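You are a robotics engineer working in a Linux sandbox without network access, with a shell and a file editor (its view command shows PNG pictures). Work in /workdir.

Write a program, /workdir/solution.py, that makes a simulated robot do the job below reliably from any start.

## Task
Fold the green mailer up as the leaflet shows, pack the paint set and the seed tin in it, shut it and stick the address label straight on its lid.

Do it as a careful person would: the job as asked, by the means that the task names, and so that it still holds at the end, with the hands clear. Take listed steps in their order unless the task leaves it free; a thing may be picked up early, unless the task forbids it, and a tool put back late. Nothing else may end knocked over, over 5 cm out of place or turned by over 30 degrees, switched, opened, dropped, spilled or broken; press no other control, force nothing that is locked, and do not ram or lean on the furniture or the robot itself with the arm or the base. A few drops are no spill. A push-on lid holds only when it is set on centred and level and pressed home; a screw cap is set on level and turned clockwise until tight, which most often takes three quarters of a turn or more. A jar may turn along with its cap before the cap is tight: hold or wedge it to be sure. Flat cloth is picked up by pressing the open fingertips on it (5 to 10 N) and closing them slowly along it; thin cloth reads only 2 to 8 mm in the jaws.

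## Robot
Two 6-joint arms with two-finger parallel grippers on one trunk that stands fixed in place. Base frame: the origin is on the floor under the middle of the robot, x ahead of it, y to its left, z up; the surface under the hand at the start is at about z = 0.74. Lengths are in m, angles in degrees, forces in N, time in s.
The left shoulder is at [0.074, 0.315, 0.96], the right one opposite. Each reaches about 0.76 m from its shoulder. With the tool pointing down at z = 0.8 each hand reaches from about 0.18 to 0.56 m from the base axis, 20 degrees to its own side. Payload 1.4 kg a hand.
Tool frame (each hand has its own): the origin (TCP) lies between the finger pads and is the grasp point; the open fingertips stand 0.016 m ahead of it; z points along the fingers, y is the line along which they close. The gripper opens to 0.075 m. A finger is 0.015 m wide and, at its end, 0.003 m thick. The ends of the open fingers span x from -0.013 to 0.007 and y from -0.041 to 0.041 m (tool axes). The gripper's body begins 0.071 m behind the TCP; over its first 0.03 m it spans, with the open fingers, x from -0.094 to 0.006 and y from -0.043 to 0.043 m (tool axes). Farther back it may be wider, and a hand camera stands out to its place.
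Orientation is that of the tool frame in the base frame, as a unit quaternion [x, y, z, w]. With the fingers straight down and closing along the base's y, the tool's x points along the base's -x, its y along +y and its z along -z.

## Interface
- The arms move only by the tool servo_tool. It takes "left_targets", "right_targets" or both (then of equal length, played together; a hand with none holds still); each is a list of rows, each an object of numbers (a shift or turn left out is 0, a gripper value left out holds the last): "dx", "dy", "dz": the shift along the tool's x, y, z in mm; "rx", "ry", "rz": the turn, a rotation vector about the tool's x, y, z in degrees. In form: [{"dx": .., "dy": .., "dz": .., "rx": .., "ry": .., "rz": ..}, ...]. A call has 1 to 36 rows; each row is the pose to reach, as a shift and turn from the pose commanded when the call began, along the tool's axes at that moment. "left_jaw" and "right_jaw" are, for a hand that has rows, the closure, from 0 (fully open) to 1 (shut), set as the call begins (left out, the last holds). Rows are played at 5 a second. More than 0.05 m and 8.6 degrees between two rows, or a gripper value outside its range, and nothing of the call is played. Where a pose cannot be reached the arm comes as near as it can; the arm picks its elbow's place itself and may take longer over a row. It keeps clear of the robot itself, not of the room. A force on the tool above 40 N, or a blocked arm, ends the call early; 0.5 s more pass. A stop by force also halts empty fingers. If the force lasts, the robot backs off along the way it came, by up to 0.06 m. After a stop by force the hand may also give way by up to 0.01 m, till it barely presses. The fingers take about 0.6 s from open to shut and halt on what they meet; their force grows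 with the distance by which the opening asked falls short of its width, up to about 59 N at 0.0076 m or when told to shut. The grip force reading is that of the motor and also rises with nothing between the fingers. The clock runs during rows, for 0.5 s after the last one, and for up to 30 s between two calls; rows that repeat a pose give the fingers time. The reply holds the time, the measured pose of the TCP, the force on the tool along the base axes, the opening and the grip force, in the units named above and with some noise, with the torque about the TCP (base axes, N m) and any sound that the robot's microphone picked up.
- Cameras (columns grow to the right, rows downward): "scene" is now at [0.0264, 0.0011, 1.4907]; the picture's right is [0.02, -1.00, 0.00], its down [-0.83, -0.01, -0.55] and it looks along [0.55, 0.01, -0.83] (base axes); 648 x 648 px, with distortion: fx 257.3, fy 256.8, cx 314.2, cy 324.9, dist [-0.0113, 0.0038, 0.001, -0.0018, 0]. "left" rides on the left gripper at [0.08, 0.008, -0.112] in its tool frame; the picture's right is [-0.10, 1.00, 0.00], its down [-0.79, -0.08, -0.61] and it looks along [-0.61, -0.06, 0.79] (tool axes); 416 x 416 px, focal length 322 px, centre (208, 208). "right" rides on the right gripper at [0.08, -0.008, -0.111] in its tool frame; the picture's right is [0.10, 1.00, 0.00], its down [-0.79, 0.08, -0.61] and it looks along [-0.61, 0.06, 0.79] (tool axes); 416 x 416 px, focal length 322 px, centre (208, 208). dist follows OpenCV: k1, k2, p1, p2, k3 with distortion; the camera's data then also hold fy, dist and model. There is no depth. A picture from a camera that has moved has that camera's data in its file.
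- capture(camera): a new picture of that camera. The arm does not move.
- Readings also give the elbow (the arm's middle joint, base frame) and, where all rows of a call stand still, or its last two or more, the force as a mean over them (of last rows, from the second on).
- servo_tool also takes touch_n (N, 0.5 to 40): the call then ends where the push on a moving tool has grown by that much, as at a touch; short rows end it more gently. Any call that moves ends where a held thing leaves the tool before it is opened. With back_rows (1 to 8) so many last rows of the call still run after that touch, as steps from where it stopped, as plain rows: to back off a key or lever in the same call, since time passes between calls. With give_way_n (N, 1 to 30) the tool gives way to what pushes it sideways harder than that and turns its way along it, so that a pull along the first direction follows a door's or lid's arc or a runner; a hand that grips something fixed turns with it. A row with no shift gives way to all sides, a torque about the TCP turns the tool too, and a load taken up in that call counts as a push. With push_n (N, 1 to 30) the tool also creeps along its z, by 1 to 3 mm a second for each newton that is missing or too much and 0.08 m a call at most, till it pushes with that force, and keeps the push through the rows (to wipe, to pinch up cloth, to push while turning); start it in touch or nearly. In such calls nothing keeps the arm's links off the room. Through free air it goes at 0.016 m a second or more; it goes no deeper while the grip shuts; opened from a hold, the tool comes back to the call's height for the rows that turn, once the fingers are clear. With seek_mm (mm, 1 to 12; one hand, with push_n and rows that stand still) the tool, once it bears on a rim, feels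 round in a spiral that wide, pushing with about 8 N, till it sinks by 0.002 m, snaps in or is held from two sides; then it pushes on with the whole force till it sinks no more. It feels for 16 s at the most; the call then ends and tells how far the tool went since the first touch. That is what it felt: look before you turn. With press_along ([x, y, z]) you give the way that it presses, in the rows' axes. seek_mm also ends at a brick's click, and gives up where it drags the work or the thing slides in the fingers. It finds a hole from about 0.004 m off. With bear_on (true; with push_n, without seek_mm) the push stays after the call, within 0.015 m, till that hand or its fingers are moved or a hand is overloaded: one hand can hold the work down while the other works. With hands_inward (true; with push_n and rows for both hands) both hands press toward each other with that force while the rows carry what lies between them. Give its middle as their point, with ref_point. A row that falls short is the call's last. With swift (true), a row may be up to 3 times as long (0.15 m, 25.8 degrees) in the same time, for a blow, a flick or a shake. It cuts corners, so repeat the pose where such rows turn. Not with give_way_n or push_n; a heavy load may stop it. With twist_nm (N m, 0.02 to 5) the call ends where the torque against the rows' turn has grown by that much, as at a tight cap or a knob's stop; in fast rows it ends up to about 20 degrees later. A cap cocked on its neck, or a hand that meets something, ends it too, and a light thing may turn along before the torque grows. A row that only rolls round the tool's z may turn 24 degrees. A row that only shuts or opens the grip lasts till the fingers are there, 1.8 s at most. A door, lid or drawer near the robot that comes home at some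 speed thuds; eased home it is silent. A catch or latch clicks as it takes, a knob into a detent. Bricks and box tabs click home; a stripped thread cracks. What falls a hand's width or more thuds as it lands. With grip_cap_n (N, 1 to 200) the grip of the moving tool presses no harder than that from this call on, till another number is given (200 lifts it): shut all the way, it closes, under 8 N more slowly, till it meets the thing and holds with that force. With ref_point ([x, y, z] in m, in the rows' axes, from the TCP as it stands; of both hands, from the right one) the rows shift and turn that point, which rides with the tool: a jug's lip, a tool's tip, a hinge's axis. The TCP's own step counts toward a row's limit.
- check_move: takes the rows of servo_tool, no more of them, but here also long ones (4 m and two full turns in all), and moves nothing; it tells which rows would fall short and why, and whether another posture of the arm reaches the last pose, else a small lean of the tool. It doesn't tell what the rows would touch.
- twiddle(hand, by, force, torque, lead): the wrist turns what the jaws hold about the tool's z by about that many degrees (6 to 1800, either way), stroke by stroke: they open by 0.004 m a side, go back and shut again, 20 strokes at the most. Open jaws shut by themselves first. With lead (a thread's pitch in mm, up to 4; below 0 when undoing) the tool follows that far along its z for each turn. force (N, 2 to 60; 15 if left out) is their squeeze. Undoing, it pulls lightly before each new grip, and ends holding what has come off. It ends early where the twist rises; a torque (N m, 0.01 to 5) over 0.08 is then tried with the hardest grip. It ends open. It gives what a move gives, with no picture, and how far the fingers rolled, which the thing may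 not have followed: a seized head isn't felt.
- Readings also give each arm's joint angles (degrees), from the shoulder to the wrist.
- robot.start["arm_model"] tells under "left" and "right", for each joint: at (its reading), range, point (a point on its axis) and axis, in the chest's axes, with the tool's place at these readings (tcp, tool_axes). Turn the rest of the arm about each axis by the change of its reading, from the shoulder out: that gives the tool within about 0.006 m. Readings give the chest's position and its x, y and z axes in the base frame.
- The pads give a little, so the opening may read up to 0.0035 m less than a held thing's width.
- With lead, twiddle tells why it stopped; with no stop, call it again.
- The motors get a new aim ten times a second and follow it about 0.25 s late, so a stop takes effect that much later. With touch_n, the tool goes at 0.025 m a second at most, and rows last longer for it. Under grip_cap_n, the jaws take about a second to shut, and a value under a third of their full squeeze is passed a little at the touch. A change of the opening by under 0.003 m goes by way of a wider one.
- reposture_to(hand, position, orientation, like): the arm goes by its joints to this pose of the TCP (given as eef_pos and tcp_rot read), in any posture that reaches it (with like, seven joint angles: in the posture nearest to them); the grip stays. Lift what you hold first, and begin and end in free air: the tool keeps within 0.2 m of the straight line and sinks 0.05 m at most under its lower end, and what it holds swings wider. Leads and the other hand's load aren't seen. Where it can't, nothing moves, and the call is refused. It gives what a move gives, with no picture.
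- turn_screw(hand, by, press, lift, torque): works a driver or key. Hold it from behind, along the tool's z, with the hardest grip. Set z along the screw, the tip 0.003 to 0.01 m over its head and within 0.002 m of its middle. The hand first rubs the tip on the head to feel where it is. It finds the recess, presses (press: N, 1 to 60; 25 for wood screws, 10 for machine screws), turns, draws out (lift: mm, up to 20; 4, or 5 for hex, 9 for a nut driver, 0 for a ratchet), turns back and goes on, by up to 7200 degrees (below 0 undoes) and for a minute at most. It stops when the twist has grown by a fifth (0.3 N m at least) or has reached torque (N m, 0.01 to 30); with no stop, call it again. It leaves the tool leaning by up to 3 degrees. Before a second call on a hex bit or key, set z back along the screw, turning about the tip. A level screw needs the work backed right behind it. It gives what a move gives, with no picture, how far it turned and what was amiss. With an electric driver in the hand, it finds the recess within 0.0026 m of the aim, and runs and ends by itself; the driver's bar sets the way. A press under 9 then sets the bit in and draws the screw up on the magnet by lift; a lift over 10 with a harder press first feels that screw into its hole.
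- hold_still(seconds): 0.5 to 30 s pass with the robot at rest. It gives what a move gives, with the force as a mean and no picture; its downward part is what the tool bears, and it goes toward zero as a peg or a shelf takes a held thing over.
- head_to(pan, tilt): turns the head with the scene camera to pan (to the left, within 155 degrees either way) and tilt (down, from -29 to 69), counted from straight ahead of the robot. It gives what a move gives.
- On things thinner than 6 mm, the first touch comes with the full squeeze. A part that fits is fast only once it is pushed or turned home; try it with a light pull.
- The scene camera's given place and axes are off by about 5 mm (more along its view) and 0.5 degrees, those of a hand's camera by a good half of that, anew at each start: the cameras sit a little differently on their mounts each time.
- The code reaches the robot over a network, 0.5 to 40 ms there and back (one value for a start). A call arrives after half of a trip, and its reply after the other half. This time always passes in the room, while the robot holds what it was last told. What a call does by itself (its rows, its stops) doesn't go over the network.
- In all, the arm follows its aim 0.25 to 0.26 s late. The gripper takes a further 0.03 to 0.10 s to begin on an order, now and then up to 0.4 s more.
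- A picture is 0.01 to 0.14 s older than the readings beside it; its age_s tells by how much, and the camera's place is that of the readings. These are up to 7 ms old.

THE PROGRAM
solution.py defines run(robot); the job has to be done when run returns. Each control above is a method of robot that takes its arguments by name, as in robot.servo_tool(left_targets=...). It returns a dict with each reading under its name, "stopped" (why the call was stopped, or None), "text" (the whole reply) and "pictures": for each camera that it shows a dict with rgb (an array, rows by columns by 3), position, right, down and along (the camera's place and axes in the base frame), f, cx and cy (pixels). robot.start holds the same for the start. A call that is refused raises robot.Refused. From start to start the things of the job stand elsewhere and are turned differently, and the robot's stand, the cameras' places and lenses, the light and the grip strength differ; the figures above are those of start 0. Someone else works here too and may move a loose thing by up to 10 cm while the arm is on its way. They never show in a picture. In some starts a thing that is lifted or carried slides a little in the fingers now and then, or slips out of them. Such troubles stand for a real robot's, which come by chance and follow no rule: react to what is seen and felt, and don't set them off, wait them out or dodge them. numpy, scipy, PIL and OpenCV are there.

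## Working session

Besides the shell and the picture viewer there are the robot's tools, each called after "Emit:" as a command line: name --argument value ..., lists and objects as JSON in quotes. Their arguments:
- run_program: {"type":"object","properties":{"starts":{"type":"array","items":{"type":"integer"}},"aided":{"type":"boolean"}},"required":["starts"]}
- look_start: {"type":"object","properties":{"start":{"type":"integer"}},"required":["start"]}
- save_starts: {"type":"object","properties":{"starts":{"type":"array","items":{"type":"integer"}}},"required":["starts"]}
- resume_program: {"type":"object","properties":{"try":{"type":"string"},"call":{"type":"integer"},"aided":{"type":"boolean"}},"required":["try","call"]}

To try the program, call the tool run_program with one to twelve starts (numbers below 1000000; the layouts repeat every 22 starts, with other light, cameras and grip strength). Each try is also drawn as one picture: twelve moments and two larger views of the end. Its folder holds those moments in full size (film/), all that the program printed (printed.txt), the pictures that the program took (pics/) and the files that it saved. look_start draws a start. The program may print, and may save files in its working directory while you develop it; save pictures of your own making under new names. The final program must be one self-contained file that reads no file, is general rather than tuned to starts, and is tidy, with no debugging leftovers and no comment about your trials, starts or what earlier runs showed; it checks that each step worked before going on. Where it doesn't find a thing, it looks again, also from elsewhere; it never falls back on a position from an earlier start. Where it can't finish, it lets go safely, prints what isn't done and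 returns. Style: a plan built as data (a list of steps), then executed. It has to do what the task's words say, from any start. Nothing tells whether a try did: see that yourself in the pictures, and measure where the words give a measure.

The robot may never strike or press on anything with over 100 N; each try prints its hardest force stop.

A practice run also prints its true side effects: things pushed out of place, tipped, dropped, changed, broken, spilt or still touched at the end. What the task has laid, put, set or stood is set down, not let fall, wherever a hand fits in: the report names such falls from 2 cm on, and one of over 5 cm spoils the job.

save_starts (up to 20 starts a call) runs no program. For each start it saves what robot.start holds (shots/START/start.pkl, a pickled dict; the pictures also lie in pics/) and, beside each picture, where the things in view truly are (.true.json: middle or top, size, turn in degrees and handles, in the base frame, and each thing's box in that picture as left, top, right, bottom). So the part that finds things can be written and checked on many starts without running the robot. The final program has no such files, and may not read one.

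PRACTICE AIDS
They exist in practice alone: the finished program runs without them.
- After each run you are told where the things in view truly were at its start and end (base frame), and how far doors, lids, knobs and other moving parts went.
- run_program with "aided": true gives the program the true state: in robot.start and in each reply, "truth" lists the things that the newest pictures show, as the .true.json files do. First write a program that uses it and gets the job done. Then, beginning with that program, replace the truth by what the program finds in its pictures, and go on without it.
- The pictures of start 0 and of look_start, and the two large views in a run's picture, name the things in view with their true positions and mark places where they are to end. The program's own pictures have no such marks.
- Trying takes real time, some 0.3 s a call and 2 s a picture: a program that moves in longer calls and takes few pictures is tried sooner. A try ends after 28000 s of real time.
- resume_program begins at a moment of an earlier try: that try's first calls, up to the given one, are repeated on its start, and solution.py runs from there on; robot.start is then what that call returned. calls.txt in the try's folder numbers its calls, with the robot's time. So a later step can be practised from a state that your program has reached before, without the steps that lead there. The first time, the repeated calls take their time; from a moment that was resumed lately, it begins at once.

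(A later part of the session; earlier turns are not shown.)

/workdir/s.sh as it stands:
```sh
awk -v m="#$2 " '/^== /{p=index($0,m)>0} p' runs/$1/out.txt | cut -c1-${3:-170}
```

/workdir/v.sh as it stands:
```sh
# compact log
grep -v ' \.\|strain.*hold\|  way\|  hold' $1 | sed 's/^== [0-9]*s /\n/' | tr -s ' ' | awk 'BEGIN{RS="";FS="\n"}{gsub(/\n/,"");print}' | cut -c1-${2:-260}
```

Emit:
run_program --starts '[2,3,5,6,8,9,11,13,14,17,18,20]' --aided true

```text
start 2: the program ran to its end; ended at 2313 s after 1731 calls; force stops 0; side effects: none; picture: runs/087_start2/film.png
truly, at the start (base frame, m): green mailer middle [0.434, 0.142, 0.741], turned 148.0 degrees; paint set middle [0.6, 0.433, 0.758], turned 150.0 degrees; green mailer inside top [0.432, 0.138, 0.743], turned 148.0 degrees; seed tin middle [0.646, 0.511, 0.758], turned 150.0 degrees; address label middle [0.481, -0.246, 0.815], turned -82.0 degrees; green mailer tuck flap middle [0.297, -0.076, 0.741], turned to -0.0 degrees (shut 90.0, open 0.0); green mailer lid middle [0.341, -0.006, 0.741], turned to -0.0 degrees (shut 90.0, open 0.0); green mailer right front ear middle [0.383, 0.276, 0.741], turned to -0.0 degrees (shut 90.0, open 0.0); green mailer right lid wing middle [0.252, 0.05, 0.741], turned to 0.0 degrees (shut 90.0, open 0.0); green mailer right inner wall middle [0.269, 0.245, 0.741], turned to -0.0 degrees (shut 90.0, open 0.0); green mailer right wall top middle [0.298, 0.227, 0.741], turned to -0.0 degrees (shut 90.0, open 0.0); green mailer right outer wall middle [0.328, 0.208, 0.741], turned to -0.0 degrees (shut 90.0, open 0.0); green mailer back wall middle [0.387, 0.067, 0.741], turned to -0.0 degrees (shut 90.0, open 0.0); green mailer left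 lid wing middle [0.43, -0.062, 0.741], turned to 0.0 degrees (shut 90.0, open 0.0); green mailer right back ear middle [0.29, 0.129, 0.741], turned to -0.0 degrees (shut 90.0, open 0.0); green mailer front wall middle [0.48, 0.216, 0.741], turned to 0.0 degrees (shut 90.0, open 0.0)
truly, at the end (base frame, m): address label middle [0.42, -0.024, 0.804], turned -97.0 degrees
truly, parts that move: green mailer tuck flap turns from 90 (shut) to 0 (open) degrees: -0 at the start, -0 to 114.3 on the way, 88.2 at the end; green mailer lid turns from 90 (shut) to 0 (open) degrees: -0 at the start, -5.4 to 91.4 on the way, 91.4 at the end; green mailer right front ear turns from 90 (shut) to 0 (open) degrees: -0 at the start, -19.6 to 142.2 on the way, 89.5 at the end; green mailer right lid wing turns from 90 (shut) to 0 (open) degrees: 0 at the start, -1 to 154.1 on the way, 92 at the end; green mailer right inner wall turns from 90 (shut) to 0 (open) degrees: -0 at the start, -0 to 110.4 on the way, 89.4 at the end; green mailer right wall top turns from 90 (shut) to 0 (open) degrees: -0 at the start, -3.2 to 98.5 on the way, 89.9 at the end; green mailer right outer wall turns from 90 (shut) to 0 (open) degrees: -0 at the start, -0 to 90.4 on the way, 89.6 at the end; green mailer back wall turns from 90 (shut) to 0 (open) degrees: -0 at the start, -0 to 141 on the way, 91.1 at the end

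start 3: the program ran to its end; ended at 2198 s after 1644 calls; force stops 0; side effects: none; picture: runs/087_start3/film.png
truly, at the start (base frame, m): green mailer middle [0.366, 0.048, 0.741], turned -79.0 degrees; paint set middle [0.551, 0.301, 0.758], turned 162.0 degrees; green mailer inside top [0.37, 0.048, 0.743], turned -79.0 degrees; seed tin middle [0.579, 0.386, 0.758], turned 162.0 degrees; address label middle [0.45, -0.347, 0.815], turned -81.0 degrees; green mailer right front ear middle [0.304, -0.082, 0.741], turned to -0.0 degrees (shut 90.0, open 0.0); green mailer right outer wall middle [0.391, -0.075, 0.741], turned to -0.0 degrees (shut 90.0, open 0.0); green mailer right wall top middle [0.398, -0.109, 0.741], turned to 0.0 degrees (shut 90.0, open 0.0); green mailer right inner wall middle [0.404, -0.143, 0.741], turned to 0.0 degrees (shut 90.0, open 0.0); green mailer front wall middle [0.28, 0.03, 0.741], turned to 0.0 degrees (shut 90.0, open 0.0); green mailer right back ear middle [0.474, -0.048, 0.741], turned to 0.0 degrees (shut 90.0, open 0.0); green mailer back wall middle [0.452, 0.065, 0.741], turned to -0.0 degrees (shut 90.0, open 0.0); green mailer left front ear middle [0.258, 0.143, 0.741], turned to -0.0 degrees (shut 90.0, open 0.0); green mailer right lid wing middle [0.558, -0.021, 0.741], turned to 0.0 degrees (shut 90.0, open 0.0); green mailer left outer wall middle [0.341, 0.17, 0.741], turned to -0.0 degrees (shut 90.0, open 0.0); label feeder middle [0.494, -0.34, 0.777], turned -81.0 degrees
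truly, at the end (base frame, m): green mailer middle [0.28, 0.112, 0.741], turned -103.0 degrees; paint set middle [0.287, 0.159, 0.752], turned 167.0 degrees; green mailer inside top [0.284, 0.111, 0.743], turned -103.0 degrees; address label middle [0.45, -0.347, 0.815], turned -81.0 degrees; green mailer left lid wing middle [0.296, 0.193, 0.816], turned to 88.2 degrees (shut 90.0, open 0.0); green mailer left wall top middle [0.301, 0.199, 0.804], turned to 91.6 degrees (shut 90.0, open 0.0); green mailer left outer wall middle [0.302, 0.203, 0.773], turned to 89.6 degrees (shut 90.0, open 0.0); label feeder middle [0.494, -0.34, 0.777], turned -81.0 degrees; green mailer tuck flap middle [0.219, 0.126, 0.861], turned to 44.8 degrees (shut 90.0, open 0.0)
truly, parts that move: green mailer right front ear turns from 90 (shut) to 0 (open) degrees: -0 at the start, -10.4 to 148.6 on the way, 89.5 at the end; green mailer right outer wall turns from 90 (shut) to 0 (open) degrees: -0 at the start, -0.1 to 90.4 on the way, 89.6 at the end; green mailer right wall top turns from 90 (shut) to 0 (open) degrees: 0 at the start, -2.9 to 98.3 on the way, 90.5 at the end; green mailer right inner wall turns from 90 (shut) to 0 (open) degrees: 0 at the start, 0 to 110.4 on the way, 88.9 at the end; green mailer front wall turns from 90 (shut) to 0 (open) degrees: 0 at the start, 0 to 139.9 on the way, 91.1 at the end; green mailer right back ear turns from 90 (shut) to 0 (open) degrees: 0 at the start, -9.5 to 138.3 on the way, 89.5 at the end; green mailer back wall turns from 90 (shut) to 0 (open) degrees: -0 at the start, -0 to 140.7 on the way, 91.2 at the end; green mailer left front ear turns from 90 (shut) to 0 (open) degrees: -0 at the start, -10.4 to 144 on the way,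 89.5 at the end

start 5: the program ran to its end; ended at 1473 s after 1062 calls; force stops 0; side effects: none; picture: runs/087_start5/film.png
truly, at the start (base frame, m): green mailer middle [0.527, 0.019, 0.741], turned 76.0 degrees; paint set middle [0.393, 0.315, 0.758], turned 173.0 degrees; green mailer inside top [0.523, 0.02, 0.743], turned 76.0 degrees; seed tin middle [0.404, 0.405, 0.758], turned 173.0 degrees; address label middle [0.418, -0.26, 0.815], turned -98.0 degrees; green mailer right lid wing middle [0.384, 0.164, 0.741], turned to 0.0 degrees (shut 90.0, open 0.0); gift board middle [0.399, 0.363, 0.744], turned 173.0 degrees; green mailer tuck flap middle [0.278, 0.083, 0.741], turned to -0.0 degrees (shut 90.0, open 0.0); green mailer right back ear middle [0.472, 0.152, 0.741], turned to 0.0 degrees (shut 90.0, open 0.0); green mailer lid middle [0.358, 0.062, 0.741], turned to -0.0 degrees (shut 90.0, open 0.0); label feeder middle [0.463, -0.266, 0.777], turned -98.0 degrees; green mailer back wall middle [0.442, 0.041, 0.741], turned to -0.0 degrees (shut 90.0, open 0.0); green mailer right wall top middle [0.567, 0.174, 0.741], turned to 0.0 degrees (shut 90.0, open 0.0); green mailer right inner wall middle [0.575, 0.207, 0.741], turned to 0.0 degrees (shut 90.0, open 0.0); green mailer right outer wall middle [0.558, 0.14, 0.741], turned to -0.0 degrees (shut 90.0, open 0.0); green mailer left lid wing middle [0.332, -0.04, 0.741], turned to 0.0 degrees (shut 90.0, open 0.0)
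truly, at the end (base frame, m): green mailer middle [0.394, 0.006, 0.741], turned -104.0 degrees; paint set middle [0.393, 0.315, 0.758], turned 173.0 degrees; green mailer inside top [0.398, 0.005, 0.743], turned -104.0 degrees; seed tin middle [0.404, 0.405, 0.758], turned 173.0 degrees; address label middle [0.418, -0.26, 0.815], turned -98.0 degrees; gift board middle [0.399, 0.363, 0.744], turned 173.0 degrees; label feeder middle [0.463, -0.266, 0.777], turned -98.0 degrees
truly, parts that move: green mailer right lid wing turns from 90 (shut) to 0 (open) degrees: 0 at the start, 0 to 0.3 on the way, 0.1 at the end; green mailer tuck flap turns from 90 (shut) to 0 (open) degrees: -0 at the start, -0 to 0.2 on the way, 0.1 at the end; green mailer right back ear turns from 90 (shut) to 0 (open) degrees: 0 at the start, -10.1 to 140.7 on the way, 83.4 at the end; green mailer lid turns from 90 (shut) to 0 (open) degrees: -0 at the start, -0.2 to 13.6 on the way, -0.2 at the end; green mailer back wall turns from 90 (shut) to 0 (open) degrees: -0 at the start, -0.1 to 141 on the way, 61.6 at the end; green mailer right wall top turns from 90 (shut) to 0 (open) degrees: 0 at the start, -3.9 to 14.3 on the way, 0.2 at the end; green mailer right inner wall turns from 90 (shut) to 0 (open) degrees: 0 at the start, -0.5 to 47.3 on the way, 22.4 at the end; green mailer right outer wall turns from 90 (shut) to 0 (open) degrees: -0 at the start, -0.2 to 3.7 on the way, 0.1 at the end

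start 6: the program ran to its end; ended at 1540 s after 1095 calls; force stops 0; side effects: none; picture: runs/087_start6/film.png
truly, at the start (base frame, m): green mailer middle [0.408, 0.0, 0.741], turned -53.0 degrees; paint set middle [0.578, 0.368, 0.758], turned 86.0 degrees; green mailer inside top [0.411, 0.002, 0.743], turned -53.0 degrees; seed tin middle [0.668, 0.362, 0.758], turned 86.0 degrees; address label middle [0.456, -0.348, 0.815], turned -99.0 degrees; green mailer front wall middle [0.338, -0.053, 0.741], turned to 0.0 degrees (shut 90.0, open 0.0); green mailer right front ear middle [0.408, -0.144, 0.741], turned to -0.0 degrees (shut 90.0, open 0.0); green mailer left front ear middle [0.269, 0.04, 0.741], turned to -0.0 degrees (shut 90.0, open 0.0); green mailer right outer wall middle [0.483, -0.1, 0.741], turned to -0.0 degrees (shut 90.0, open 0.0); green mailer left inner wall middle [0.291, 0.155, 0.741], turned to 0.0 degrees (shut 90.0, open 0.0); green mailer left wall top middle [0.311, 0.128, 0.741], turned to 0.0 degrees (shut 90.0, open 0.0); green mailer left outer wall middle [0.332, 0.1, 0.741], turned to -0.0 degrees (shut 90.0, open 0.0); green mailer right wall top middle [0.504, -0.128, 0.741], turned to 0.0 degrees (shut 90.0, open 0.0); green mailer left back ear middle [0.407, 0.144, 0.741], turned to 0.0 degrees (shut 90.0, open 0.0); green mailer right inner wall middle [0.524, -0.155, 0.741], turned to 0.0 degrees (shut 90.0, open 0.0); green mailer back wall middle [0.478, 0.053, 0.741], turned to -0.0 degrees (shut 90.0, open 0.0)
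truly, at the end (base frame, m): green mailer middle [0.375, -0.054, 0.741], turned -91.0 degrees; paint set middle [0.578, 0.368, 0.758], turned 86.0 degrees; green mailer inside top [0.379, -0.054, 0.743], turned -91.0 degrees; seed tin middle [0.668, 0.362, 0.758], turned 86.0 degrees; address label middle [0.456, -0.348, 0.815], turned -99.0 degrees; label feeder middle [0.501, -0.354, 0.777], turned -99.0 degrees; green mailer right inner wall middle [0.37, -0.246, 0.754], turned to 21.0 degrees (shut 90.0, open 0.0); green mailer right wall top middle [0.371, -0.214, 0.742], turned to 0.1 degrees (shut 90.0, open 0.0)
truly, parts that move: green mailer front wall turns from 90 (shut) to 0 (open) degrees: 0 at the start, 0 to 141.3 on the way, 84.6 at the end; green mailer right front ear turns from 90 (shut) to 0 (open) degrees: -0 at the start, -13.2 to 153.1 on the way, 91.6 at the end; green mailer left front ear turns from 90 (shut) to 0 (open) degrees: -0 at the start, -13.2 to 149 on the way, 89 at the end; green mailer right outer wall turns from 90 (shut) to 0 (open) degrees: -0 at the start, -0.1 to 3.9 on the way, 0.7 at the end; green mailer left inner wall turns from 90 (shut) to 0 (open) degrees: 0 at the start, 0 to 114.6 on the way, 68.5 at the end; green mailer left wall top turns from 90 (shut) to 0 (open) degrees: 0 at the start, -2.8 to 77.5 on the way, 44.3 at the end; green mailer left outer wall turns from 90 (shut) to 0 (open) degrees: -0 at the start, -0 to 93.7 on the way, 53.6 at the end; green mailer right wall top turns from 90 (shut) to 0 (open) degrees: 0 at the start, -3.1 to 14.8 on the way, 0.1 at the end

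start 8: the program ran to its end; ended at 2211 s after 1763 calls; force stops 0; side effects: none; picture: runs/087_start8/film.png
truly, at the start (base frame, m): green mailer middle [0.446, 0.103, 0.741], turned -83.0 degrees; paint set middle [0.489, 0.442, 0.758], turned 47.0 degrees; green mailer inside top [0.45, 0.104, 0.743], turned -83.0 degrees; seed tin middle [0.555, 0.381, 0.758], turned 47.0 degrees; address label middle [0.46, -0.293, 0.815], turned -103.0 degrees; green mailer right front ear middle [0.373, -0.021, 0.741], turned to -0.0 degrees (shut 90.0, open 0.0); green mailer front wall middle [0.359, 0.093, 0.741], turned to 0.0 degrees (shut 90.0, open 0.0); green mailer right outer wall middle [0.461, -0.021, 0.741], turned to -0.0 degrees (shut 90.0, open 0.0); green mailer right wall top middle [0.465, -0.055, 0.741], turned to 0.0 degrees (shut 90.0, open 0.0); green mailer right inner wall middle [0.469, -0.089, 0.741], turned to 0.0 degrees (shut 90.0, open 0.0); green mailer left front ear middle [0.346, 0.207, 0.741], turned to -0.0 degrees (shut 90.0, open 0.0); green mailer right back ear middle [0.545, -0.001, 0.741], turned to 0.0 degrees (shut 90.0, open 0.0); green mailer left outer wall middle [0.431, 0.227, 0.741], turned to -0.0 degrees (shut 90.0, open 0.0); green mailer back wall middle [0.533, 0.114, 0.741], turned to -0.0 degrees (shut 90.0, open 0.0); gift board middle [0.524, 0.409, 0.744], turned 47.0 degrees; green mailer left wall top middle [0.427, 0.262, 0.741], turned to 0.0 degrees (shut 90.0, open 0.0)
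truly, at the end (base frame, m): green mailer middle [0.327, 0.026, 0.741], turned -105.0 degrees; paint set middle [0.338, 0.074, 0.752], turned -16.0 degrees; address label middle [0.46, -0.293, 0.815], turned -103.0 degrees; gift board middle [0.524, 0.409, 0.744], turned 47.0 degrees; label feeder middle [0.503, -0.303, 0.777], turned -103.0 degrees
truly, parts that move: green mailer right front ear turns from 90 (shut) to 0 (open) degrees: -0 at the start, -12.5 to 145.6 on the way, 89.5 at the end; green mailer front wall turns from 90 (shut) to 0 (open) degrees: 0 at the start, 0 to 140.9 on the way, 91.1 at the end; green mailer right outer wall turns from 90 (shut) to 0 (open) degrees: -0 at the start, -0.1 to 90.5 on the way, 89.6 at the end; green mailer right wall top turns from 90 (shut) to 0 (open) degrees: 0 at the start, -4.1 to 98.6 on the way, 92.3 at the end; green mailer right inner wall turns from 90 (shut) to 0 (open) degrees: 0 at the start, 0 to 112.3 on the way, 87 at the end; green mailer left front ear turns from 90 (shut) to 0 (open) degrees: -0 at the start, -12.5 to 149.5 on the way, 89.5 at the end; green mailer right back ear turns from 90 (shut) to 0 (open) degrees: 0 at the start, -11 to 145.7 on the way, 89.5 at the end; green mailer left outer wall turns from 90 (shut) to 0 (open) degrees: -0 at the start, -0.1 to 95 on the way, 89.6 at the end

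start 9: the program ran to its end; ended at 2615 s after 1903 calls; force stops 1, the hardest at 40 N; side effects: none; picture: runs/087_start9/film.png
truly, at the start (base frame, m): green mailer middle [0.351, 0.207, 0.741], turned -86.0 degrees; paint set middle [0.584, 0.571, 0.758], turned -41.0 degrees; green mailer inside top [0.355, 0.207, 0.743], turned -86.0 degrees; seed tin middle [0.525, 0.503, 0.758], turned -41.0 degrees; address label middle [0.438, -0.205, 0.815], turned -89.0 degrees; green mailer right front ear middle [0.272, 0.086, 0.741], turned to -0.0 degrees (shut 90.0, open 0.0); green mailer right wall top middle [0.361, 0.047, 0.741], turned to 0.0 degrees (shut 90.0, open 0.0); green mailer right outer wall middle [0.359, 0.082, 0.741], turned to -0.0 degrees (shut 90.0, open 0.0); green mailer right inner wall middle [0.364, 0.013, 0.741], turned to 0.0 degrees (shut 90.0, open 0.0); green mailer front wall middle [0.263, 0.201, 0.741], turned to 0.0 degrees (shut 90.0, open 0.0); green mailer right back ear middle [0.445, 0.098, 0.741], turned to 0.0 degrees (shut 90.0, open 0.0); green mailer back wall middle [0.439, 0.213, 0.741], turned to -0.0 degrees (shut 90.0, open 0.0); green mailer left inner wall middle [0.337, 0.4, 0.741], turned to 0.0 degrees (shut 90.0, open 0.0); green mailer left front ear middle [0.256, 0.316, 0.741], turned to -0.0 degrees (shut 90.0, open 0.0); green mailer right lid wing middle [0.532, 0.114, 0.741], turned to 0.0 degrees (shut 90.0, open 0.0); green mailer left wall top middle [0.34, 0.366, 0.741], turned to 0.0 degrees (shut 90.0, open 0.0)
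truly, at the end (base frame, m): address label middle [0.434, -0.044, 0.804], turned -88.0 degrees; gift board middle [0.552, 0.535, 0.744], turned -41.0 degrees
truly, parts that move: green mailer right front ear turns from 90 (shut) to 0 (open) degrees: -0 at the start, -9.8 to 148.9 on the way, 89.5 at the end; green mailer right wall top turns from 90 (shut) to 0 (open) degrees: 0 at the start, -0.6 to 99.4 on the way, 89.3 at the end; green mailer right outer wall turns from 90 (shut) to 0 (open) degrees: -0 at the start, -0.2 to 90.4 on the way, 89.6 at the end; green mailer right inner wall turns from 90 (shut) to 0 (open) degrees: 0 at the start, -1.7 to 111.9 on the way, 90.1 at the end; green mailer front wall turns from 90 (shut) to 0 (open) degrees: 0 at the start, 0 to 139.7 on the way, 84.3 at the end; green mailer right back ear turns from 90 (shut) to 0 (open) degrees: 0 at the start, -11.7 to 145.8 on the way, 89.4 at the end; green mailer back wall turns from 90 (shut) to 0 (open) degrees: -0 at the start, -0.1 to 139.4 on the way, 91 at the end; green mailer left inner wall turns from 90 (shut) to 0 (open) degrees: 0 at the start, 0 to 108.4 on the way, 88.6 at the end

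start 11: the program ran to its end; ended at 1564 s after 1126 calls; force stops 0; side effects: none; picture: runs/087_start11/film.png
truly, at the start (base frame, m): green mailer middle [0.482, 0.034, 0.741], turned -64.0 degrees; paint set middle [0.725, 0.391, 0.758], turned -86.0 degrees; green mailer inside top [0.486, 0.036, 0.743], turned -64.0 degrees; seed tin middle [0.636, 0.385, 0.758], turned -86.0 degrees; green mailer front wall middle [0.403, -0.004, 0.741], turned to 0.0 degrees (shut 90.0, open 0.0); green mailer left front ear middle [0.355, 0.1, 0.741], turned to -0.0 degrees (shut 90.0, open 0.0); green mailer right front ear middle [0.454, -0.107, 0.741], turned to -0.0 degrees (shut 90.0, open 0.0); green mailer left outer wall middle [0.429, 0.147, 0.741], turned to -0.0 degrees (shut 90.0, open 0.0); green mailer right outer wall middle [0.536, -0.079, 0.741], turned to -0.0 degrees (shut 90.0, open 0.0); green mailer left wall top middle [0.413, 0.178, 0.741], turned to 0.0 degrees (shut 90.0, open 0.0); green mailer right wall top middle [0.551, -0.11, 0.741], turned to 0.0 degrees (shut 90.0, open 0.0); green mailer left inner wall middle [0.399, 0.209, 0.741], turned to 0.0 degrees (shut 90.0, open 0.0); green mailer right inner wall middle [0.566, -0.141, 0.741], turned to 0.0 degrees (shut 90.0, open 0.0); green mailer back wall middle [0.562, 0.072, 0.741], turned to -0.0 degrees (shut 90.0, open 0.0); green mailer left back ear middle [0.511, 0.175, 0.741], turned to 0.0 degrees (shut 90.0, open 0.0); green mailer right back ear middle [0.61, -0.032, 0.741], turned to 0.0 degrees (shut 90.0, open 0.0)
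truly, at the end (base frame, m): green mailer middle [0.394, -0.058, 0.741], turned -94.0 degrees; paint set middle [0.725, 0.391, 0.758], turned -86.0 degrees; green mailer inside top [0.398, -0.058, 0.743], turned -94.0 degrees; seed tin middle [0.636, 0.385, 0.758], turned -86.0 degrees; address label middle [0.471, -0.363, 0.815], turned -80.0 degrees; green mailer right inner wall middle [0.381, -0.25, 0.753], turned to 20.9 degrees (shut 90.0, open 0.0); label feeder middle [0.515, -0.355, 0.777], turned -80.0 degrees; green mailer right wall top middle [0.384, -0.218, 0.742], turned to 0.0 degrees (shut 90.0, open 0.0)
truly, parts that move: green mailer front wall turns from 90 (shut) to 0 (open) degrees: 0 at the start, 0 to 143.6 on the way, 86.1 at the end; green mailer left front ear turns from 90 (shut) to 0 (open) degrees: -0 at the start, -20 to 145.3 on the way, 86.8 at the end; green mailer right front ear turns from 90 (shut) to 0 (open) degrees: -0 at the start, -20 to 149.6 on the way, 87.6 at the end; green mailer left outer wall turns from 90 (shut) to 0 (open) degrees: -0 at the start, -0.1 to 92.7 on the way, 53 at the end; green mailer right outer wall turns from 90 (shut) to 0 (open) degrees: -0 at the start, -0.1 to 3.5 on the way, 0.3 at the end; green mailer left wall top turns from 90 (shut) to 0 (open) degrees: 0 at the start, -1.8 to 60.8 on the way, 34.6 at the end; green mailer right wall top turns from 90 (shut) to 0 (open) degrees: 0 at the start, -3.4 to 14.8 on the way, 0 at the end; green mailer left inner wall turns from 90 (shut) to 0 (open) degrees: 0 at the start, 0 to 123.2 on the way, 73.1 at the end

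start 13: the program ran to its end; ended at 1637 s after 1203 calls; force stops 0; side effects: none; picture: runs/087_start13/film.png
truly, at the start (base frame, m): green mailer middle [0.449, 0.074, 0.741], turned -114.0 degrees; paint set middle [0.425, 0.369, 0.758], turned -180.0 degrees; green mailer inside top [0.452, 0.073, 0.743], turned -114.0 degrees; seed tin middle [0.425, 0.459, 0.758], turned -180.0 degrees; address label middle [0.414, -0.292, 0.815], turned -100.0 degrees; label feeder middle [0.458, -0.3, 0.777], turned -100.0 degrees; gift board middle [0.425, 0.417, 0.744], turned -180.0 degrees; green mailer right inner wall middle [0.369, -0.103, 0.741], turned to 0.0 degrees (shut 90.0, open 0.0); green mailer right wall top middle [0.383, -0.072, 0.741], turned to 0.0 degrees (shut 90.0, open 0.0); green mailer right outer wall middle [0.397, -0.04, 0.741], turned to -0.0 degrees (shut 90.0, open 0.0); yellow painting shirt middle [0.689, -0.43, 0.772], its own corners (two of the hem, then the upper outer ends) [[0.605, -0.439, 0.742], [0.675, -0.425, 0.741], [0.734, -0.527, 0.741], [0.629, -0.355, 0.741]], the middle of its top edge [0.776, -0.456, 0.742], 21% lying open; green mailer right back ear middle [0.481, -0.066, 0.741], turned to 0.0 degrees (shut 90.0, open 0.0)
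truly, at the end (base frame, m): green mailer middle [0.4, -0.009, 0.741], turned -88.0 degrees; paint set middle [0.425, 0.369, 0.758], turned -180.0 degrees; green mailer inside top [0.404, -0.009, 0.743], turned -88.0 degrees; seed tin middle [0.425, 0.459, 0.758], turned -180.0 degrees; address label middle [0.415, -0.292, 0.815], turned -100.0 degrees; gift board middle [0.425, 0.417, 0.744], turned -180.0 degrees; label feeder middle [0.459, -0.3, 0.777], turned -100.0 degrees
truly, parts that move: green mailer right inner wall turns from 90 (shut) to 0 (open) degrees: 0 at the start, -0.2 to 33.1 on the way, 14.3 at the end; green mailer right wall top turns from 90 (shut) to 0 (open) degrees: 0 at the start, -1.8 to 14.7 on the way, 0.1 at the end; green mailer right outer wall turns from 90 (shut) to 0 (open) degrees: -0 at the start, -0.1 to 11.6 on the way, 0.4 at the end; green mailer right back ear turns from 90 (shut) to 0 (open) degrees: 0 at the start, -11.9 to 139.2 on the way, 78.2 at the end; green mailer right front ear turns from 90 (shut) to 0 (open) degrees: -0 at the start, -11.9 to 143.8 on the way, 83.1 at the end; green mailer right lid wing turns from 90 (shut) to 0 (open) degrees: 0 at the start, 0 to 0.2 on the way, 0.1 at the end; green mailer front wall turns from 90 (shut) to 0 (open) degrees: 0 at the start, 0 to 140.7 on the way, 84.2 at the end; green mailer back wall turns from 90 (shut) to 0 (open) degrees: -0 at the start, -0 to 136 on the way, 88.9 at the end

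start 14: the program ran to its end; ended at 2057 s after 1573 calls; force stops 0; side effects: none; picture: runs/087_start14/film.png
truly, at the start (base frame, m): green mailer middle [0.476, 0.049, 0.741], turned -29.0 degrees; paint set middle [0.445, 0.365, 0.758], turned -142.0 degrees; green mailer inside top [0.478, 0.053, 0.743], turned -29.0 degrees; seed tin middle [0.389, 0.436, 0.758], turned -142.0 degrees; address label middle [0.447, -0.346, 0.815], turned -87.0 degrees; green mailer left inner wall middle [0.307, 0.144, 0.741], turned to 0.0 degrees (shut 90.0, open 0.0); green mailer left wall top middle [0.337, 0.128, 0.741], turned to 0.0 degrees (shut 90.0, open 0.0); green mailer left outer wall middle [0.367, 0.11, 0.741], turned to -0.0 degrees (shut 90.0, open 0.0); green mailer left back ear middle [0.418, 0.181, 0.741], turned to 0.0 degrees (shut 90.0, open 0.0); green mailer left front ear middle [0.333, 0.03, 0.741], turned to -0.0 degrees (shut 90.0, open 0.0); green mailer front wall middle [0.433, -0.027, 0.741], turned to 0.0 degrees (shut 90.0, open 0.0); green mailer left lid wing middle [0.47, 0.253, 0.741], turned to 0.0 degrees (shut 90.0, open 0.0); green mailer back wall middle [0.519, 0.126, 0.741], turned to -0.0 degrees (shut 90.0, open 0.0); gift board middle [0.415, 0.403, 0.744], turned -142.0 degrees; green mailer lid middle [0.562, 0.201, 0.741], turned to -0.0 degrees (shut 90.0, open 0.0); green mailer right front ear middle [0.534, -0.083, 0.741], turned to -0.0 degrees (shut 90.0, open 0.0)
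truly, at the end (base frame, m): green mailer middle [0.453, 0.003, 0.741], turned -94.0 degrees; paint set middle [0.453, 0.052, 0.752], turned 174.0 degrees; address label middle [0.447, -0.346, 0.815], turned -87.0 degrees; gift board middle [0.415, 0.403, 0.744], turned -142.0 degrees; label feeder middle [0.492, -0.343, 0.777], turned -87.0 degrees
truly, parts that move: green mailer left inner wall turns from 90 (shut) to 0 (open) degrees: 0 at the start, 0 to 108.9 on the way, 89.4 at the end; green mailer left wall top turns from 90 (shut) to 0 (open) degrees: 0 at the start, -2.6 to 99.3 on the way, 89.9 at the end; green mailer left outer wall turns from 90 (shut) to 0 (open) degrees: -0 at the start, -0.1 to 96.8 on the way, 89.6 at the end; green mailer left back ear turns from 90 (shut) to 0 (open) degrees: 0 at the start, -1.4 to 141.6 on the way, 89.5 at the end; green mailer left front ear turns from 90 (shut) to 0 (open) degrees: -0 at the start, -9 to 146.3 on the way, 89.5 at the end; green mailer front wall turns from 90 (shut) to 0 (open) degrees: 0 at the start, 0 to 139.3 on the way, 91.1 at the end; green mailer left lid wing turns from 90 (shut) to 0 (open) degrees: 0 at the start, 0 to 146.5 on the way, 88.2 at the end; green mailer back wall turns from 90 (shut) to 0 (open) degrees: -0 at the start, -0 to 141.6 on the way, 91.2 at the end

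start 17: the program ran to its end; ended at 2083 s after 1560 calls; force stops 0; side effects: none; picture: runs/087_start17/film.png
truly, at the start (base frame, m): green mailer middle [0.429, 0.034, 0.741], turned -88.0 degrees; green mailer inside top [0.433, 0.034, 0.743], turned -88.0 degrees; seed tin middle [0.547, 0.49, 0.758], turned -148.0 degrees; address label middle [0.476, -0.26, 0.815], turned -81.0 degrees; green mailer right front ear middle [0.348, -0.084, 0.741], turned to -0.0 degrees (shut 90.0, open 0.0); green mailer left front ear middle [0.338, 0.145, 0.741], turned to -0.0 degrees (shut 90.0, open 0.0); green mailer left inner wall middle [0.421, 0.228, 0.741], turned to 0.0 degrees (shut 90.0, open 0.0); green mailer front wall middle [0.342, 0.03, 0.741], turned to 0.0 degrees (shut 90.0, open 0.0); green mailer left wall top middle [0.423, 0.194, 0.741], turned to 0.0 degrees (shut 90.0, open 0.0); green mailer left outer wall middle [0.424, 0.159, 0.741], turned to -0.0 degrees (shut 90.0, open 0.0); green mailer right outer wall middle [0.435, -0.091, 0.741], turned to -0.0 degrees (shut 90.0, open 0.0); green mailer right wall top middle [0.436, -0.126, 0.741], turned to 0.0 degrees (shut 90.0, open 0.0); green mailer right inner wall middle [0.437, -0.16, 0.741], turned to 0.0 degrees (shut 90.0, open 0.0); green mailer left back ear middle [0.511, 0.153, 0.741], turned to 0.0 degrees (shut 90.0, open 0.0); green mailer right back ear middle [0.521, -0.077, 0.741], turned to 0.0 degrees (shut 90.0, open 0.0); green mailer back wall middle [0.517, 0.038, 0.741], turned to -0.0 degrees (shut 90.0, open 0.0)
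truly, at the end (base frame, m): green mailer middle [0.372, 0.015, 0.741], turned -110.0 degrees; paint set middle [0.386, 0.058, 0.752], turned 160.0 degrees; green mailer inside top [0.376, 0.014, 0.743], turned -110.0 degrees; seed tin middle [0.38, -0.03, 0.752], turned -174.0 degrees; address label middle [0.476, -0.26, 0.815], turned -81.0 degrees
truly, parts that move: green mailer right front ear turns from 90 (shut) to 0 (open) degrees: -0 at the start, -13.9 to 143.9 on the way, 89.5 at the end; green mailer left front ear turns from 90 (shut) to 0 (open) degrees: -0 at the start, -13.9 to 142.7 on the way, 89.5 at the end; green mailer left inner wall turns from 90 (shut) to 0 (open) degrees: 0 at the start, 0 to 110.6 on the way, 88.1 at the end; green mailer front wall turns from 90 (shut) to 0 (open) degrees: 0 at the start, 0 to 141.6 on the way, 86.8 at the end; green mailer left wall top turns from 90 (shut) to 0 (open) degrees: 0 at the start, -3.8 to 97.2 on the way, 91.2 at the end; green mailer left outer wall turns from 90 (shut) to 0 (open) degrees: -0 at the start, -0 to 98.8 on the way, 89.6 at the end; green mailer right outer wall turns from 90 (shut) to 0 (open) degrees: -0 at the start, -0.1 to 90.4 on the way, 89.6 at the end; green mailer right wall top turns from 90 (shut) to 0 (open) degrees: 0 at the start, -3.8 to 99.1 on the way, 94 at the end

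start 18: the program ran to its end; ended at 2240 s after 1567 calls; force stops 0; side effects: none; picture: runs/087_start18/film.png
truly, at the start (base frame, m): green mailer middle [0.375, 0.092, 0.741], turned -50.0 degrees; paint set middle [0.404, 0.481, 0.758], turned 122.0 degrees; green mailer inside top [0.378, 0.094, 0.743], turned -50.0 degrees; seed tin middle [0.481, 0.528, 0.758], turned 122.0 degrees; address label middle [0.395, -0.237, 0.815], turned -90.0 degrees; label feeder middle [0.44, -0.236, 0.777], turned -90.0 degrees; yellow painting shirt middle [0.639, -0.38, 0.772], its own corners (two of the hem, then the upper outer ends) [[0.555, -0.39, 0.742], [0.625, -0.376, 0.741], [0.684, -0.478, 0.741], [0.579, -0.306, 0.741]], the middle of its top edge [0.726, -0.406, 0.742], 21% lying open; gift board middle [0.445, 0.506, 0.744], turned 122.0 degrees; green mailer right front ear middle [0.383, -0.052, 0.741], turned to -0.0 degrees (shut 90.0, open 0.0); green mailer left inner wall middle [0.251, 0.241, 0.741], turned to 0.0 degrees (shut 90.0, open 0.0); green mailer right inner wall middle [0.5, -0.057, 0.741], turned to 0.0 degrees (shut 90.0, open 0.0); green mailer left wall top middle [0.273, 0.214, 0.741], turned to 0.0 degrees (shut 90.0, open 0.0); green mailer right wall top middle [0.478, -0.031, 0.741], turned to 0.0 degrees (shut 90.0, open 0.0); green mailer left back ear middle [0.368, 0.236, 0.741], turned to 0.0 degrees (shut 90.0, open 0.0); green mailer right outer wall middle [0.456, -0.004, 0.741], turned to -0.0 degrees (shut 90.0, open 0.0)
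truly, at the end (base frame, m): address label middle [0.385, -0.013, 0.804], turned -103.0 degrees; green mailer right wall top middle [0.368, -0.082, 0.804], turned to 92.6 degrees (shut 90.0, open 0.0); green mailer left wall top middle [0.41, 0.093, 0.805], turned to 88.6 degrees (shut 90.0, open 0.0); label feeder middle [0.44, -0.236, 0.777], turned -89.0 degrees; green mailer left front ear middle [0.379, 0.101, 0.772], turned to 89.5 degrees (shut 90.0, open 0.0); green mailer right outer wall middle [0.367, -0.085, 0.773], turned to 89.6 degrees (shut 90.0, open 0.0); green mailer right lid wing middle [0.374, -0.074, 0.779], turned to 92.4 degrees (shut 90.0, open 0.0); green mailer right inner wall middle [0.369, -0.078, 0.773], turned to 86.7 degrees (shut 90.0, open 0.0); green mailer left outer wall middle [0.411, 0.097, 0.773], turned to 89.6 degrees (shut 90.0, open 0.0); green mailer left lid wing middle [0.413, 0.085, 0.779], turned to 89.2 degrees (shut 90.0, open 0.0); green mailer left inner wall middle [0.409, 0.09, 0.774], turned to 90.7 degrees (shut 90.0, open 0.0); green mailer lid middle [0.393, 0.005, 0.802], turned to 94.3 degrees (shut 90.0, open 0.0); green mailer front wall middle [0.334, 0.019, 0.773], turned to 89.6 degrees (shut 90.0, open 0.0); green mailer tuck flap middle [0.338, 0.018, 0.772], turned to 84.9 degrees (shut 90.0, open 0.0); green mailer back wall middle [0.445, -0.008, 0.773], turned to 88.1 degrees (shut 90.0, open 0.0); gift board middle [0.445, 0.506, 0.744], turned 122.0 degrees
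truly, parts that move: green mailer right front ear turns from 90 (shut) to 0 (open) degrees: -0 at the start, -14.2 to 143.6 on the way, 89.5 at the end; green mailer left inner wall turns from 90 (shut) to 0 (open) degrees: 0 at the start, 0 to 104.1 on the way, 90.7 at the end; green mailer right inner wall turns from 90 (shut) to 0 (open) degrees: 0 at the start, -0.3 to 109.7 on the way, 86.7 at the end; green mailer left wall top turns from 90 (shut) to 0 (open) degrees: 0 at the start, -2.7 to 99.4 on the way, 88.6 at the end; green mailer right wall top turns from 90 (shut) to 0 (open) degrees: 0 at the start, -3.5 to 99 on the way, 92.6 at the end; green mailer left back ear turns from 90 (shut) to 0 (open) degrees: 0 at the start, -1.1 to 145 on the way, 89.5 at the end; green mailer right outer wall turns from 90 (shut) to 0 (open) degrees: -0 at the start, -0.1 to 90.4 on the way, 89.6 at the end; green mailer left lid wing turns from 90 (shut) to 0 (open) degrees: 0 at the start, 0 to 149.3 on the way, 89.2 at the end

start 20: the program ran to its end; ended at 1972 s after 1522 calls; force stops 0; side effects: none; picture: runs/087_start20/film.png
truly, at the start (base frame, m): green mailer middle [0.467, 0.098, 0.741], turned -125.0 degrees; paint set middle [0.367, 0.402, 0.758], turned 39.0 degrees; green mailer inside top [0.47, 0.096, 0.743], turned -125.0 degrees; seed tin middle [0.424, 0.332, 0.758], turned 39.0 degrees; address label middle [0.419, -0.347, 0.815], turned -79.0 degrees; green mailer front wall middle [0.395, 0.149, 0.741], turned to 0.0 degrees (shut 90.0, open 0.0); green mailer left front ear middle [0.463, 0.242, 0.741], turned to -0.0 degrees (shut 90.0, open 0.0); gift board middle [0.397, 0.365, 0.744], turned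 39.0 degrees; green mailer right inner wall middle [0.355, -0.061, 0.741], turned to 0.0 degrees (shut 90.0, open 0.0); green mailer right wall top middle [0.375, -0.033, 0.741], turned to 0.0 degrees (shut 90.0, open 0.0); green mailer right front ear middle [0.33, 0.054, 0.741], turned to -0.0 degrees (shut 90.0, open 0.0); green mailer right outer wall middle [0.395, -0.004, 0.741], turned to -0.0 degrees (shut 90.0, open 0.0); green mailer left outer wall middle [0.539, 0.2, 0.741], turned to -0.0 degrees (shut 90.0, open 0.0); green mailer left wall top middle [0.559, 0.229, 0.741], turned to 0.0 degrees (shut 90.0, open 0.0); green mailer right back ear middle [0.472, -0.046, 0.741], turned to 0.0 degrees (shut 90.0, open 0.0); green mailer left inner wall middle [0.579, 0.257, 0.741], turned to 0.0 degrees (shut 90.0, open 0.0)
truly, at the end (base frame, m): green mailer middle [0.341, -0.027, 0.741], turned -100.0 degrees; paint set middle [0.345, 0.018, 0.752], turned -10.0 degrees; green mailer inside top [0.345, -0.028, 0.743], turned -100.0 degrees; address label middle [0.419, -0.347, 0.815], turned -79.0 degrees; gift board middle [0.397, 0.365, 0.744], turned 39.0 degrees; label feeder middle [0.464, -0.338, 0.777], turned -79.0 degrees
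truly, parts that move: green mailer front wall turns from 90 (shut) to 0 (open) degrees: 0 at the start, 0 to 144.2 on the way, 90.8 at the end; green mailer left front ear turns from 90 (shut) to 0 (open) degrees: -0 at the start, -21.7 to 142 on the way, 89.5 at the end; green mailer right inner wall turns from 90 (shut) to 0 (open) degrees: 0 at the start, 0 to 109.1 on the way, 85.9 at the end; green mailer right wall top turns from 90 (shut) to 0 (open) degrees: 0 at the start, -2 to 98.1 on the way, 93.5 at the end; green mailer right front ear turns from 90 (shut) to 0 (open) degrees: -0 at the start, -21.7 to 143.6 on the way, 89.5 at the end; green mailer right outer wall turns from 90 (shut) to 0 (open) degrees: -0 at the start, -0 to 90.4 on the way, 89.6 at the end; green mailer left outer wall turns from 90 (shut) to 0 (open) degrees: -0 at the start, -0.1 to 94.3 on the way, 89.6 at the end; green mailer left wall top turns from 90 (shut) to 0 (open) degrees: 0 at the start, -3.1 to 98.4 on the way, 92.8 at the end
```

```bash
cd /workdir; cat w.sh f.sh; sh w.sh 087 130 14
```

```text
# troubles only
for d in runs/$1*; do echo "### ${d#runs/}"; sh v.sh $d/out.txt 2000 | grep -v calibrate | grep 'While\|FAILED\|GAVE\|Error\|ALL DONE\|RETRY' | sed 's/While trying to [^:]*:/!!/g' | cut -c1-${2:-300} | head -${3:-4}; done
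r=$1; shift; while [ -n "$1" ]; do echo "### $1 $2"; sh s.sh ${r}_start$1 $2 ${W:-200} | sed 's/^[0-9]* #[0-9]* *//;s/\.follow //' | grep -v 'unpress [rl].*w0 *$\|^=='; shift; shift; done
### 087_start11
#693 roll_side left  strain 0.8  seen y=-44 F=87 B=82 Lfe=88 Lt=80 Li=107 Lw=23 Rbe=84 | Lt+45 seen Lt=32 Li=110 | FAILED
#792 roll_side left RETRY strain 0.5  stop 1262.3 stopped in row 3 (left hand): the held thing left the tool; the commanded pose i
#901 roll_side left RETRY strain 0.2  seen y=-55 Lt=80 Rfe=88 | Lt+45 seen Lt=32 | FAILED
#1000 roll_side left RETRY strain 0.2  stop 1464.9 stopped in row 2 (left hand): the held thing left the tool; the commanded pose 
### 087_start13
#578 prise_side right  strain 1.8 -> slide 400 10 -90 (1s) tow [-126, -21] [190, -1] 3x -> 401 7 -90 seen x=401 y=7 | Ri-6 seen Li
#645 prise_side right RETRY strain 1.2 (1s) seen Li=21 | seen | FAILED
#680 prise_side right RETRY strain 1.2 (1s) seen Li=25 Ri=14 |
#772 roll_side left  strain 0.7  seen y=2 F=83 B=83 Lfe=96 Lbe=88 Lt=80 Li=104 Rfe=76 | Lfe+6 Lt+45 seen Lfe=88 Lbe=83 Lt=32 Lw=16
#873 roll_side left RETRY strain 0.5  seen y=-1 Lfe=95 Lbe=89 Lt=80 | Lfe+5 Lt+45 seen Lfe=89 Lbe=84 Lt=32 | FAILED
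#974 roll_side left RETRY strain 0.5  seen y=-6 Lfe=97 Lbe=88 Lt=80 Rfe=82 | Lfe+8 Lt+45 seen Lfe=92 Lbe=83 Lt=32 Li=108 | FAILED
#1075 roll_side left RETRY strain 0.4  stop 1540.2 stopped in row 2 (left hand): the held thing left the tool; the commanded pose 
### 087_start14
#1276 tuck_flap left  seen x=439 lid=50 tuck=97 | tuck+49 seen tuck=50 | FAILED
#1346 tuck_flap left RETRY seen x=442 lid=57 tuck=97 | tuck+49 seen lid=53 tuck=49 | FAILED
#1416 tuck_flap left RETRY seen x=447 tuck=97 | tuck+49 seen tuck=48 | FAILED
#1486 tuck_flap left RETRY seen x=452 yaw=-94 tuck=97 | tuck+49 seen tuck=48 Lw=92 | FAILEDGAVE UP tuck the flap in
### 087_start17
#468 fold_ear right back wall  strain 1.3 (11s) seen x=376 y=2 yaw=-83 F=80 Li=-2 | seen | FAILED
#511 fold_ear right back wall RETRY strain 1.3 (9s) seen B=72 Rbe=88 |
#1113 fold_wing right  strain 0.5  seen x=423 y=-13 yaw=-100 B=91 Rw=25 | seen | FAILED
#1164 fold_wing right RETRY strain 1.0  seen Rw=94 |
#1248 lower_lid left  strain 0.8 !! the left hand cannot reach at perform lower_lid travel seen x=445 y=-24 yaw=-119 B=82 lid=37 t
#1261 tuck_flap left  seen x=423 y=-6 yaw=-113 lid=12 tuck=97 | lid+11 tuck+21 Lw-11 Rw+32 seen B=90 lid=1 tuck=78 Lw=91 Rw=94 | F
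#1327 tuck_flap left RETRY seen x=405 y=1 tuck=97 | tuck+21 seen tuck=78 | FAILED
#1399 tuck_flap left RETRY seen x=386 y=8 tuck=97 | tuck+21 seen tuck=78 | FAILED
#1471 tuck_flap left RETRY seen x=366 y=15 tuck=97 | tuck+21 seen tuck=78 | FAILEDGAVE UP tuck the flap in
### 087_start18
#100 prise_wing left  strain 4.6 -> slide 330 10 -95 (1s)!! right hand would fall short: row 3, 4, 5 (row 3: the arm would meet th
#634 prise_side right  strain 4.5 -> slide 400 80 -100 (3s) tow [-126, -21] [191, -1] 2x -> 404 78 -99 seen x=404 y=78 yaw=-99 | s
#701 prise_side right RETRY strain 0.7  seen y=83 Ri=18 |
#1519 stick_label right  strain 0.7 !! right hand would fall short: row 15, 16, 17, 18 (row 15: the arm would meet the other arm; 
#1567 locate_label right RETRY[('main', 2394), ('work', 2350), ('ensure', 2155), ('<genexpr>', 2155), ('ensure', 2158), ('attempt_
### 087_start2
#1331 tuck_flap left  seen x=412 y=1 tuck=97 | tuck+46 seen F=90 tuck=53 | FAILED
#1401 tuck_flap left RETRY seen x=421 tuck=97 | tuck+46 seen lid=51 tuck=53 | FAILED
#1467 tuck_flap left RETRY seen x=431 y=-3 tuck=97 | tuck+38 seen tuck=60 | FAILED
#1537 tuck_flap left RETRY seen lid=76 tuck=97 |
#1681 press_label  strain 0.0  seen |ALL DONE 2301 cpu 408
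### 087_start20
#1225 tuck_flap left  seen x=388 y=-40 lid=53 tuck=97 | tuck+50 seen tuck=47 | FAILED
#1295 tuck_flap left RETRY seen x=375 y=-35 tuck=97 | tuck+52 seen F=106 tuck=44 | F+15 FAILED
#1365 tuck_flap left RETRY seen x=353 y=-30 yaw=-100 tuck=97 | F+15 tuck+52 seen F=100 tuck=44 | F+9 FAILED
#1435 tuck_flap left RETRY seen x=335 y=-26 tuck=97 | F+9 tuck+52 seen F=107 tuck=44 | F+16 FAILEDGAVE UP tuck the flap in
### 087_start3
#605 prise_side right  strain 0.1  seen Li=21 | seen Ri=-4 | FAILED
#648 prise_side right RETRY strain 0.1  seen | seen | FAILED
#691 prise_side right RETRY strain 0.1  seen Ri=19 |
#1165 fold_wing right  strain 0.6  seen x=398 y=-16 yaw=-94 Rw=69 | seen B=87 | FAILED
#1212 fold_wing right RETRY strain 0.8  seen Rw=87 |
#1347 tuck_flap left  seen x=408 lid=52 tuck=97 | tuck+48 seen tuck=49 Lw=91 | FAILED
#1417 tuck_flap left RETRY seen x=380 y=2 yaw=-106 tuck=97 | tuck+50 seen tuck=46 Rw=93 | FAILED
#1487 tuck_flap left RETRY seen x=303 y=106 tuck=97 | tuck+50 seen x=308 tuck=48 Lw=87 | FAILED
#1557 tuck_flap left RETRY seen x=277 y=116 tuck=97 | x-8 y+8 tuck+52 seen x=285 y=109 lid=56 tuck=42 Rw=105 | Rw+17 FAILEDGAVE UP
### 087_start5
#817 raise_side left  strain 0.5  seen F=67 B=61 Lo=59 Lt=32 Li=35 | Lt+18 seen Lt=0 Ri=25 | Lt-14 FAILED
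#874 raise_side left RETRY strain 0.4  seen Lt=32 | Lt+18 seen Lo=62 Lt=0 | Lt-14 FAILED
#931 raise_side left RETRY strain 0.4  seen Lt=32 | Lt+18 seen Lt=0 | Lt-14 FAILED
#988 raise_side left RETRY strain 0.4  seen Lt=32 | Lt+18 seen Lt=0 | Lt-14 FAILEDGAVE UP raise the left side
### 087_start6
#682 roll_side left  strain 0.7  seen x=387 y=-43 F=86 B=82 Lfe=94 Lt=80 Li=109 | Lfe+5 Lt+36 seen Lfe=65 Lt=32 | Lfe-24 Lt-12 tuc
#781 roll_side left RETRY strain 0.5  seen x=382 y=-48 Lfe=97 Lt=80 | Lfe+8 Lt+36 seen Lfe=93 Lbe=108 Lt=32 Li=113 | Lbe+23 Lt-12 
#880 roll_side left RETRY strain 0.3  seen x=378 y=-53 yaw=-92 Lt=80 Rbe=81 | Lfe+7 Lt+36 seen Lfe=99 Lt=32 | Lfe+10 Lt-12 FAILED
#979 roll_side left RETRY strain 0.2  seen x=375 y=-57 Lfe=95 Lbe=97 Lt=80 | Lfe+6 Lt+36 seen Lbe=107 Lt=32 | Lt-12 FAILEDGAVE UP 
### 087_start8
#718 roll_side left  strain 0.9  seen y=-24 F=85 B=84 Lfe=102 Lt=80 Li=117 | Lfe+13 Lt+25 seen Lbe=109 Lt=32 | Lfe+11 Lt-23 FAILED
#817 roll_side left RETRY strain 0.6  sound 1330.0 heard: click, click seen F=90 B=89 Lfe=90 Lbe=90 Lo=90 Lt=80 Li=183 |
#1071 seat_side right  sound 1561.3 heard: click, click seen Ri=188 | Rfe+6 Rbe+5 Ri+9 FAILED
#1121 seat_side right RETRY seen Rfe=90 Rbe=90 Rt=90 Ri=180 |
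#1182 pack left paint set  strain 0.7  stop 1658.8 stopped in row 4 (left hand): the held thing left the tool; the commanded pose 
#1212 locate left paint set RETRY
#1215 pack left paint set RETRY strain 0.7  stop 1691.0 stopped in row 4 (left hand): the held thing left the tool; the commanded 
#1245 locate left paint set RETRY
#1248 pack left paint set RETRY strain 0.7  seen yaw=-96 |
#1466 tuck_flap left  seen x=388 lid=52 tuck=97 | tuck+50 seen tuck=46 | FAILED
#1536 tuck_flap left RETRY seen x=376 tuck=97 | tuck+52 seen tuck=44 | FAILED
#1606 tuck_flap left RETRY seen x=369 y=-7 yaw=-101 tuck=97 | tuck+50 seen F=99 tuck=46 | F+8 FAILED
#1676 tuck_flap left RETRY seen x=326 y=25 yaw=-105 lid=55 tuck=97 | F+8 tuck+51 seen F=91 tuck=44 | FAILEDGAVE UP tuck the flap i
### 087_start9
#722 prise_side right  strain 1.1 -> slide 400 50 -105 (1s) tow [-126, -21] [191, -1] 2x -> 394 109 -98 tow [-125, -21] [191, 0] 4
#806 prise_side right RETRY strain 0.4  seen Ri=20 | Rt-20
#1170 roll_side right  strain 1.5  stop 1734.3 stopped in row 2 (right hand): the held thing left the tool; the commanded pose is 
#1281 roll_side right RETRY strain 1.5  sound 1893.6 heard: click, click seen y=62 F=84 Rfe=84 Ro=91 Rt=80 Ri=179 | Rfe-5
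#1853 press_label  strain 0.0  seen | F+23ALL DONE 2602 cpu 475
```

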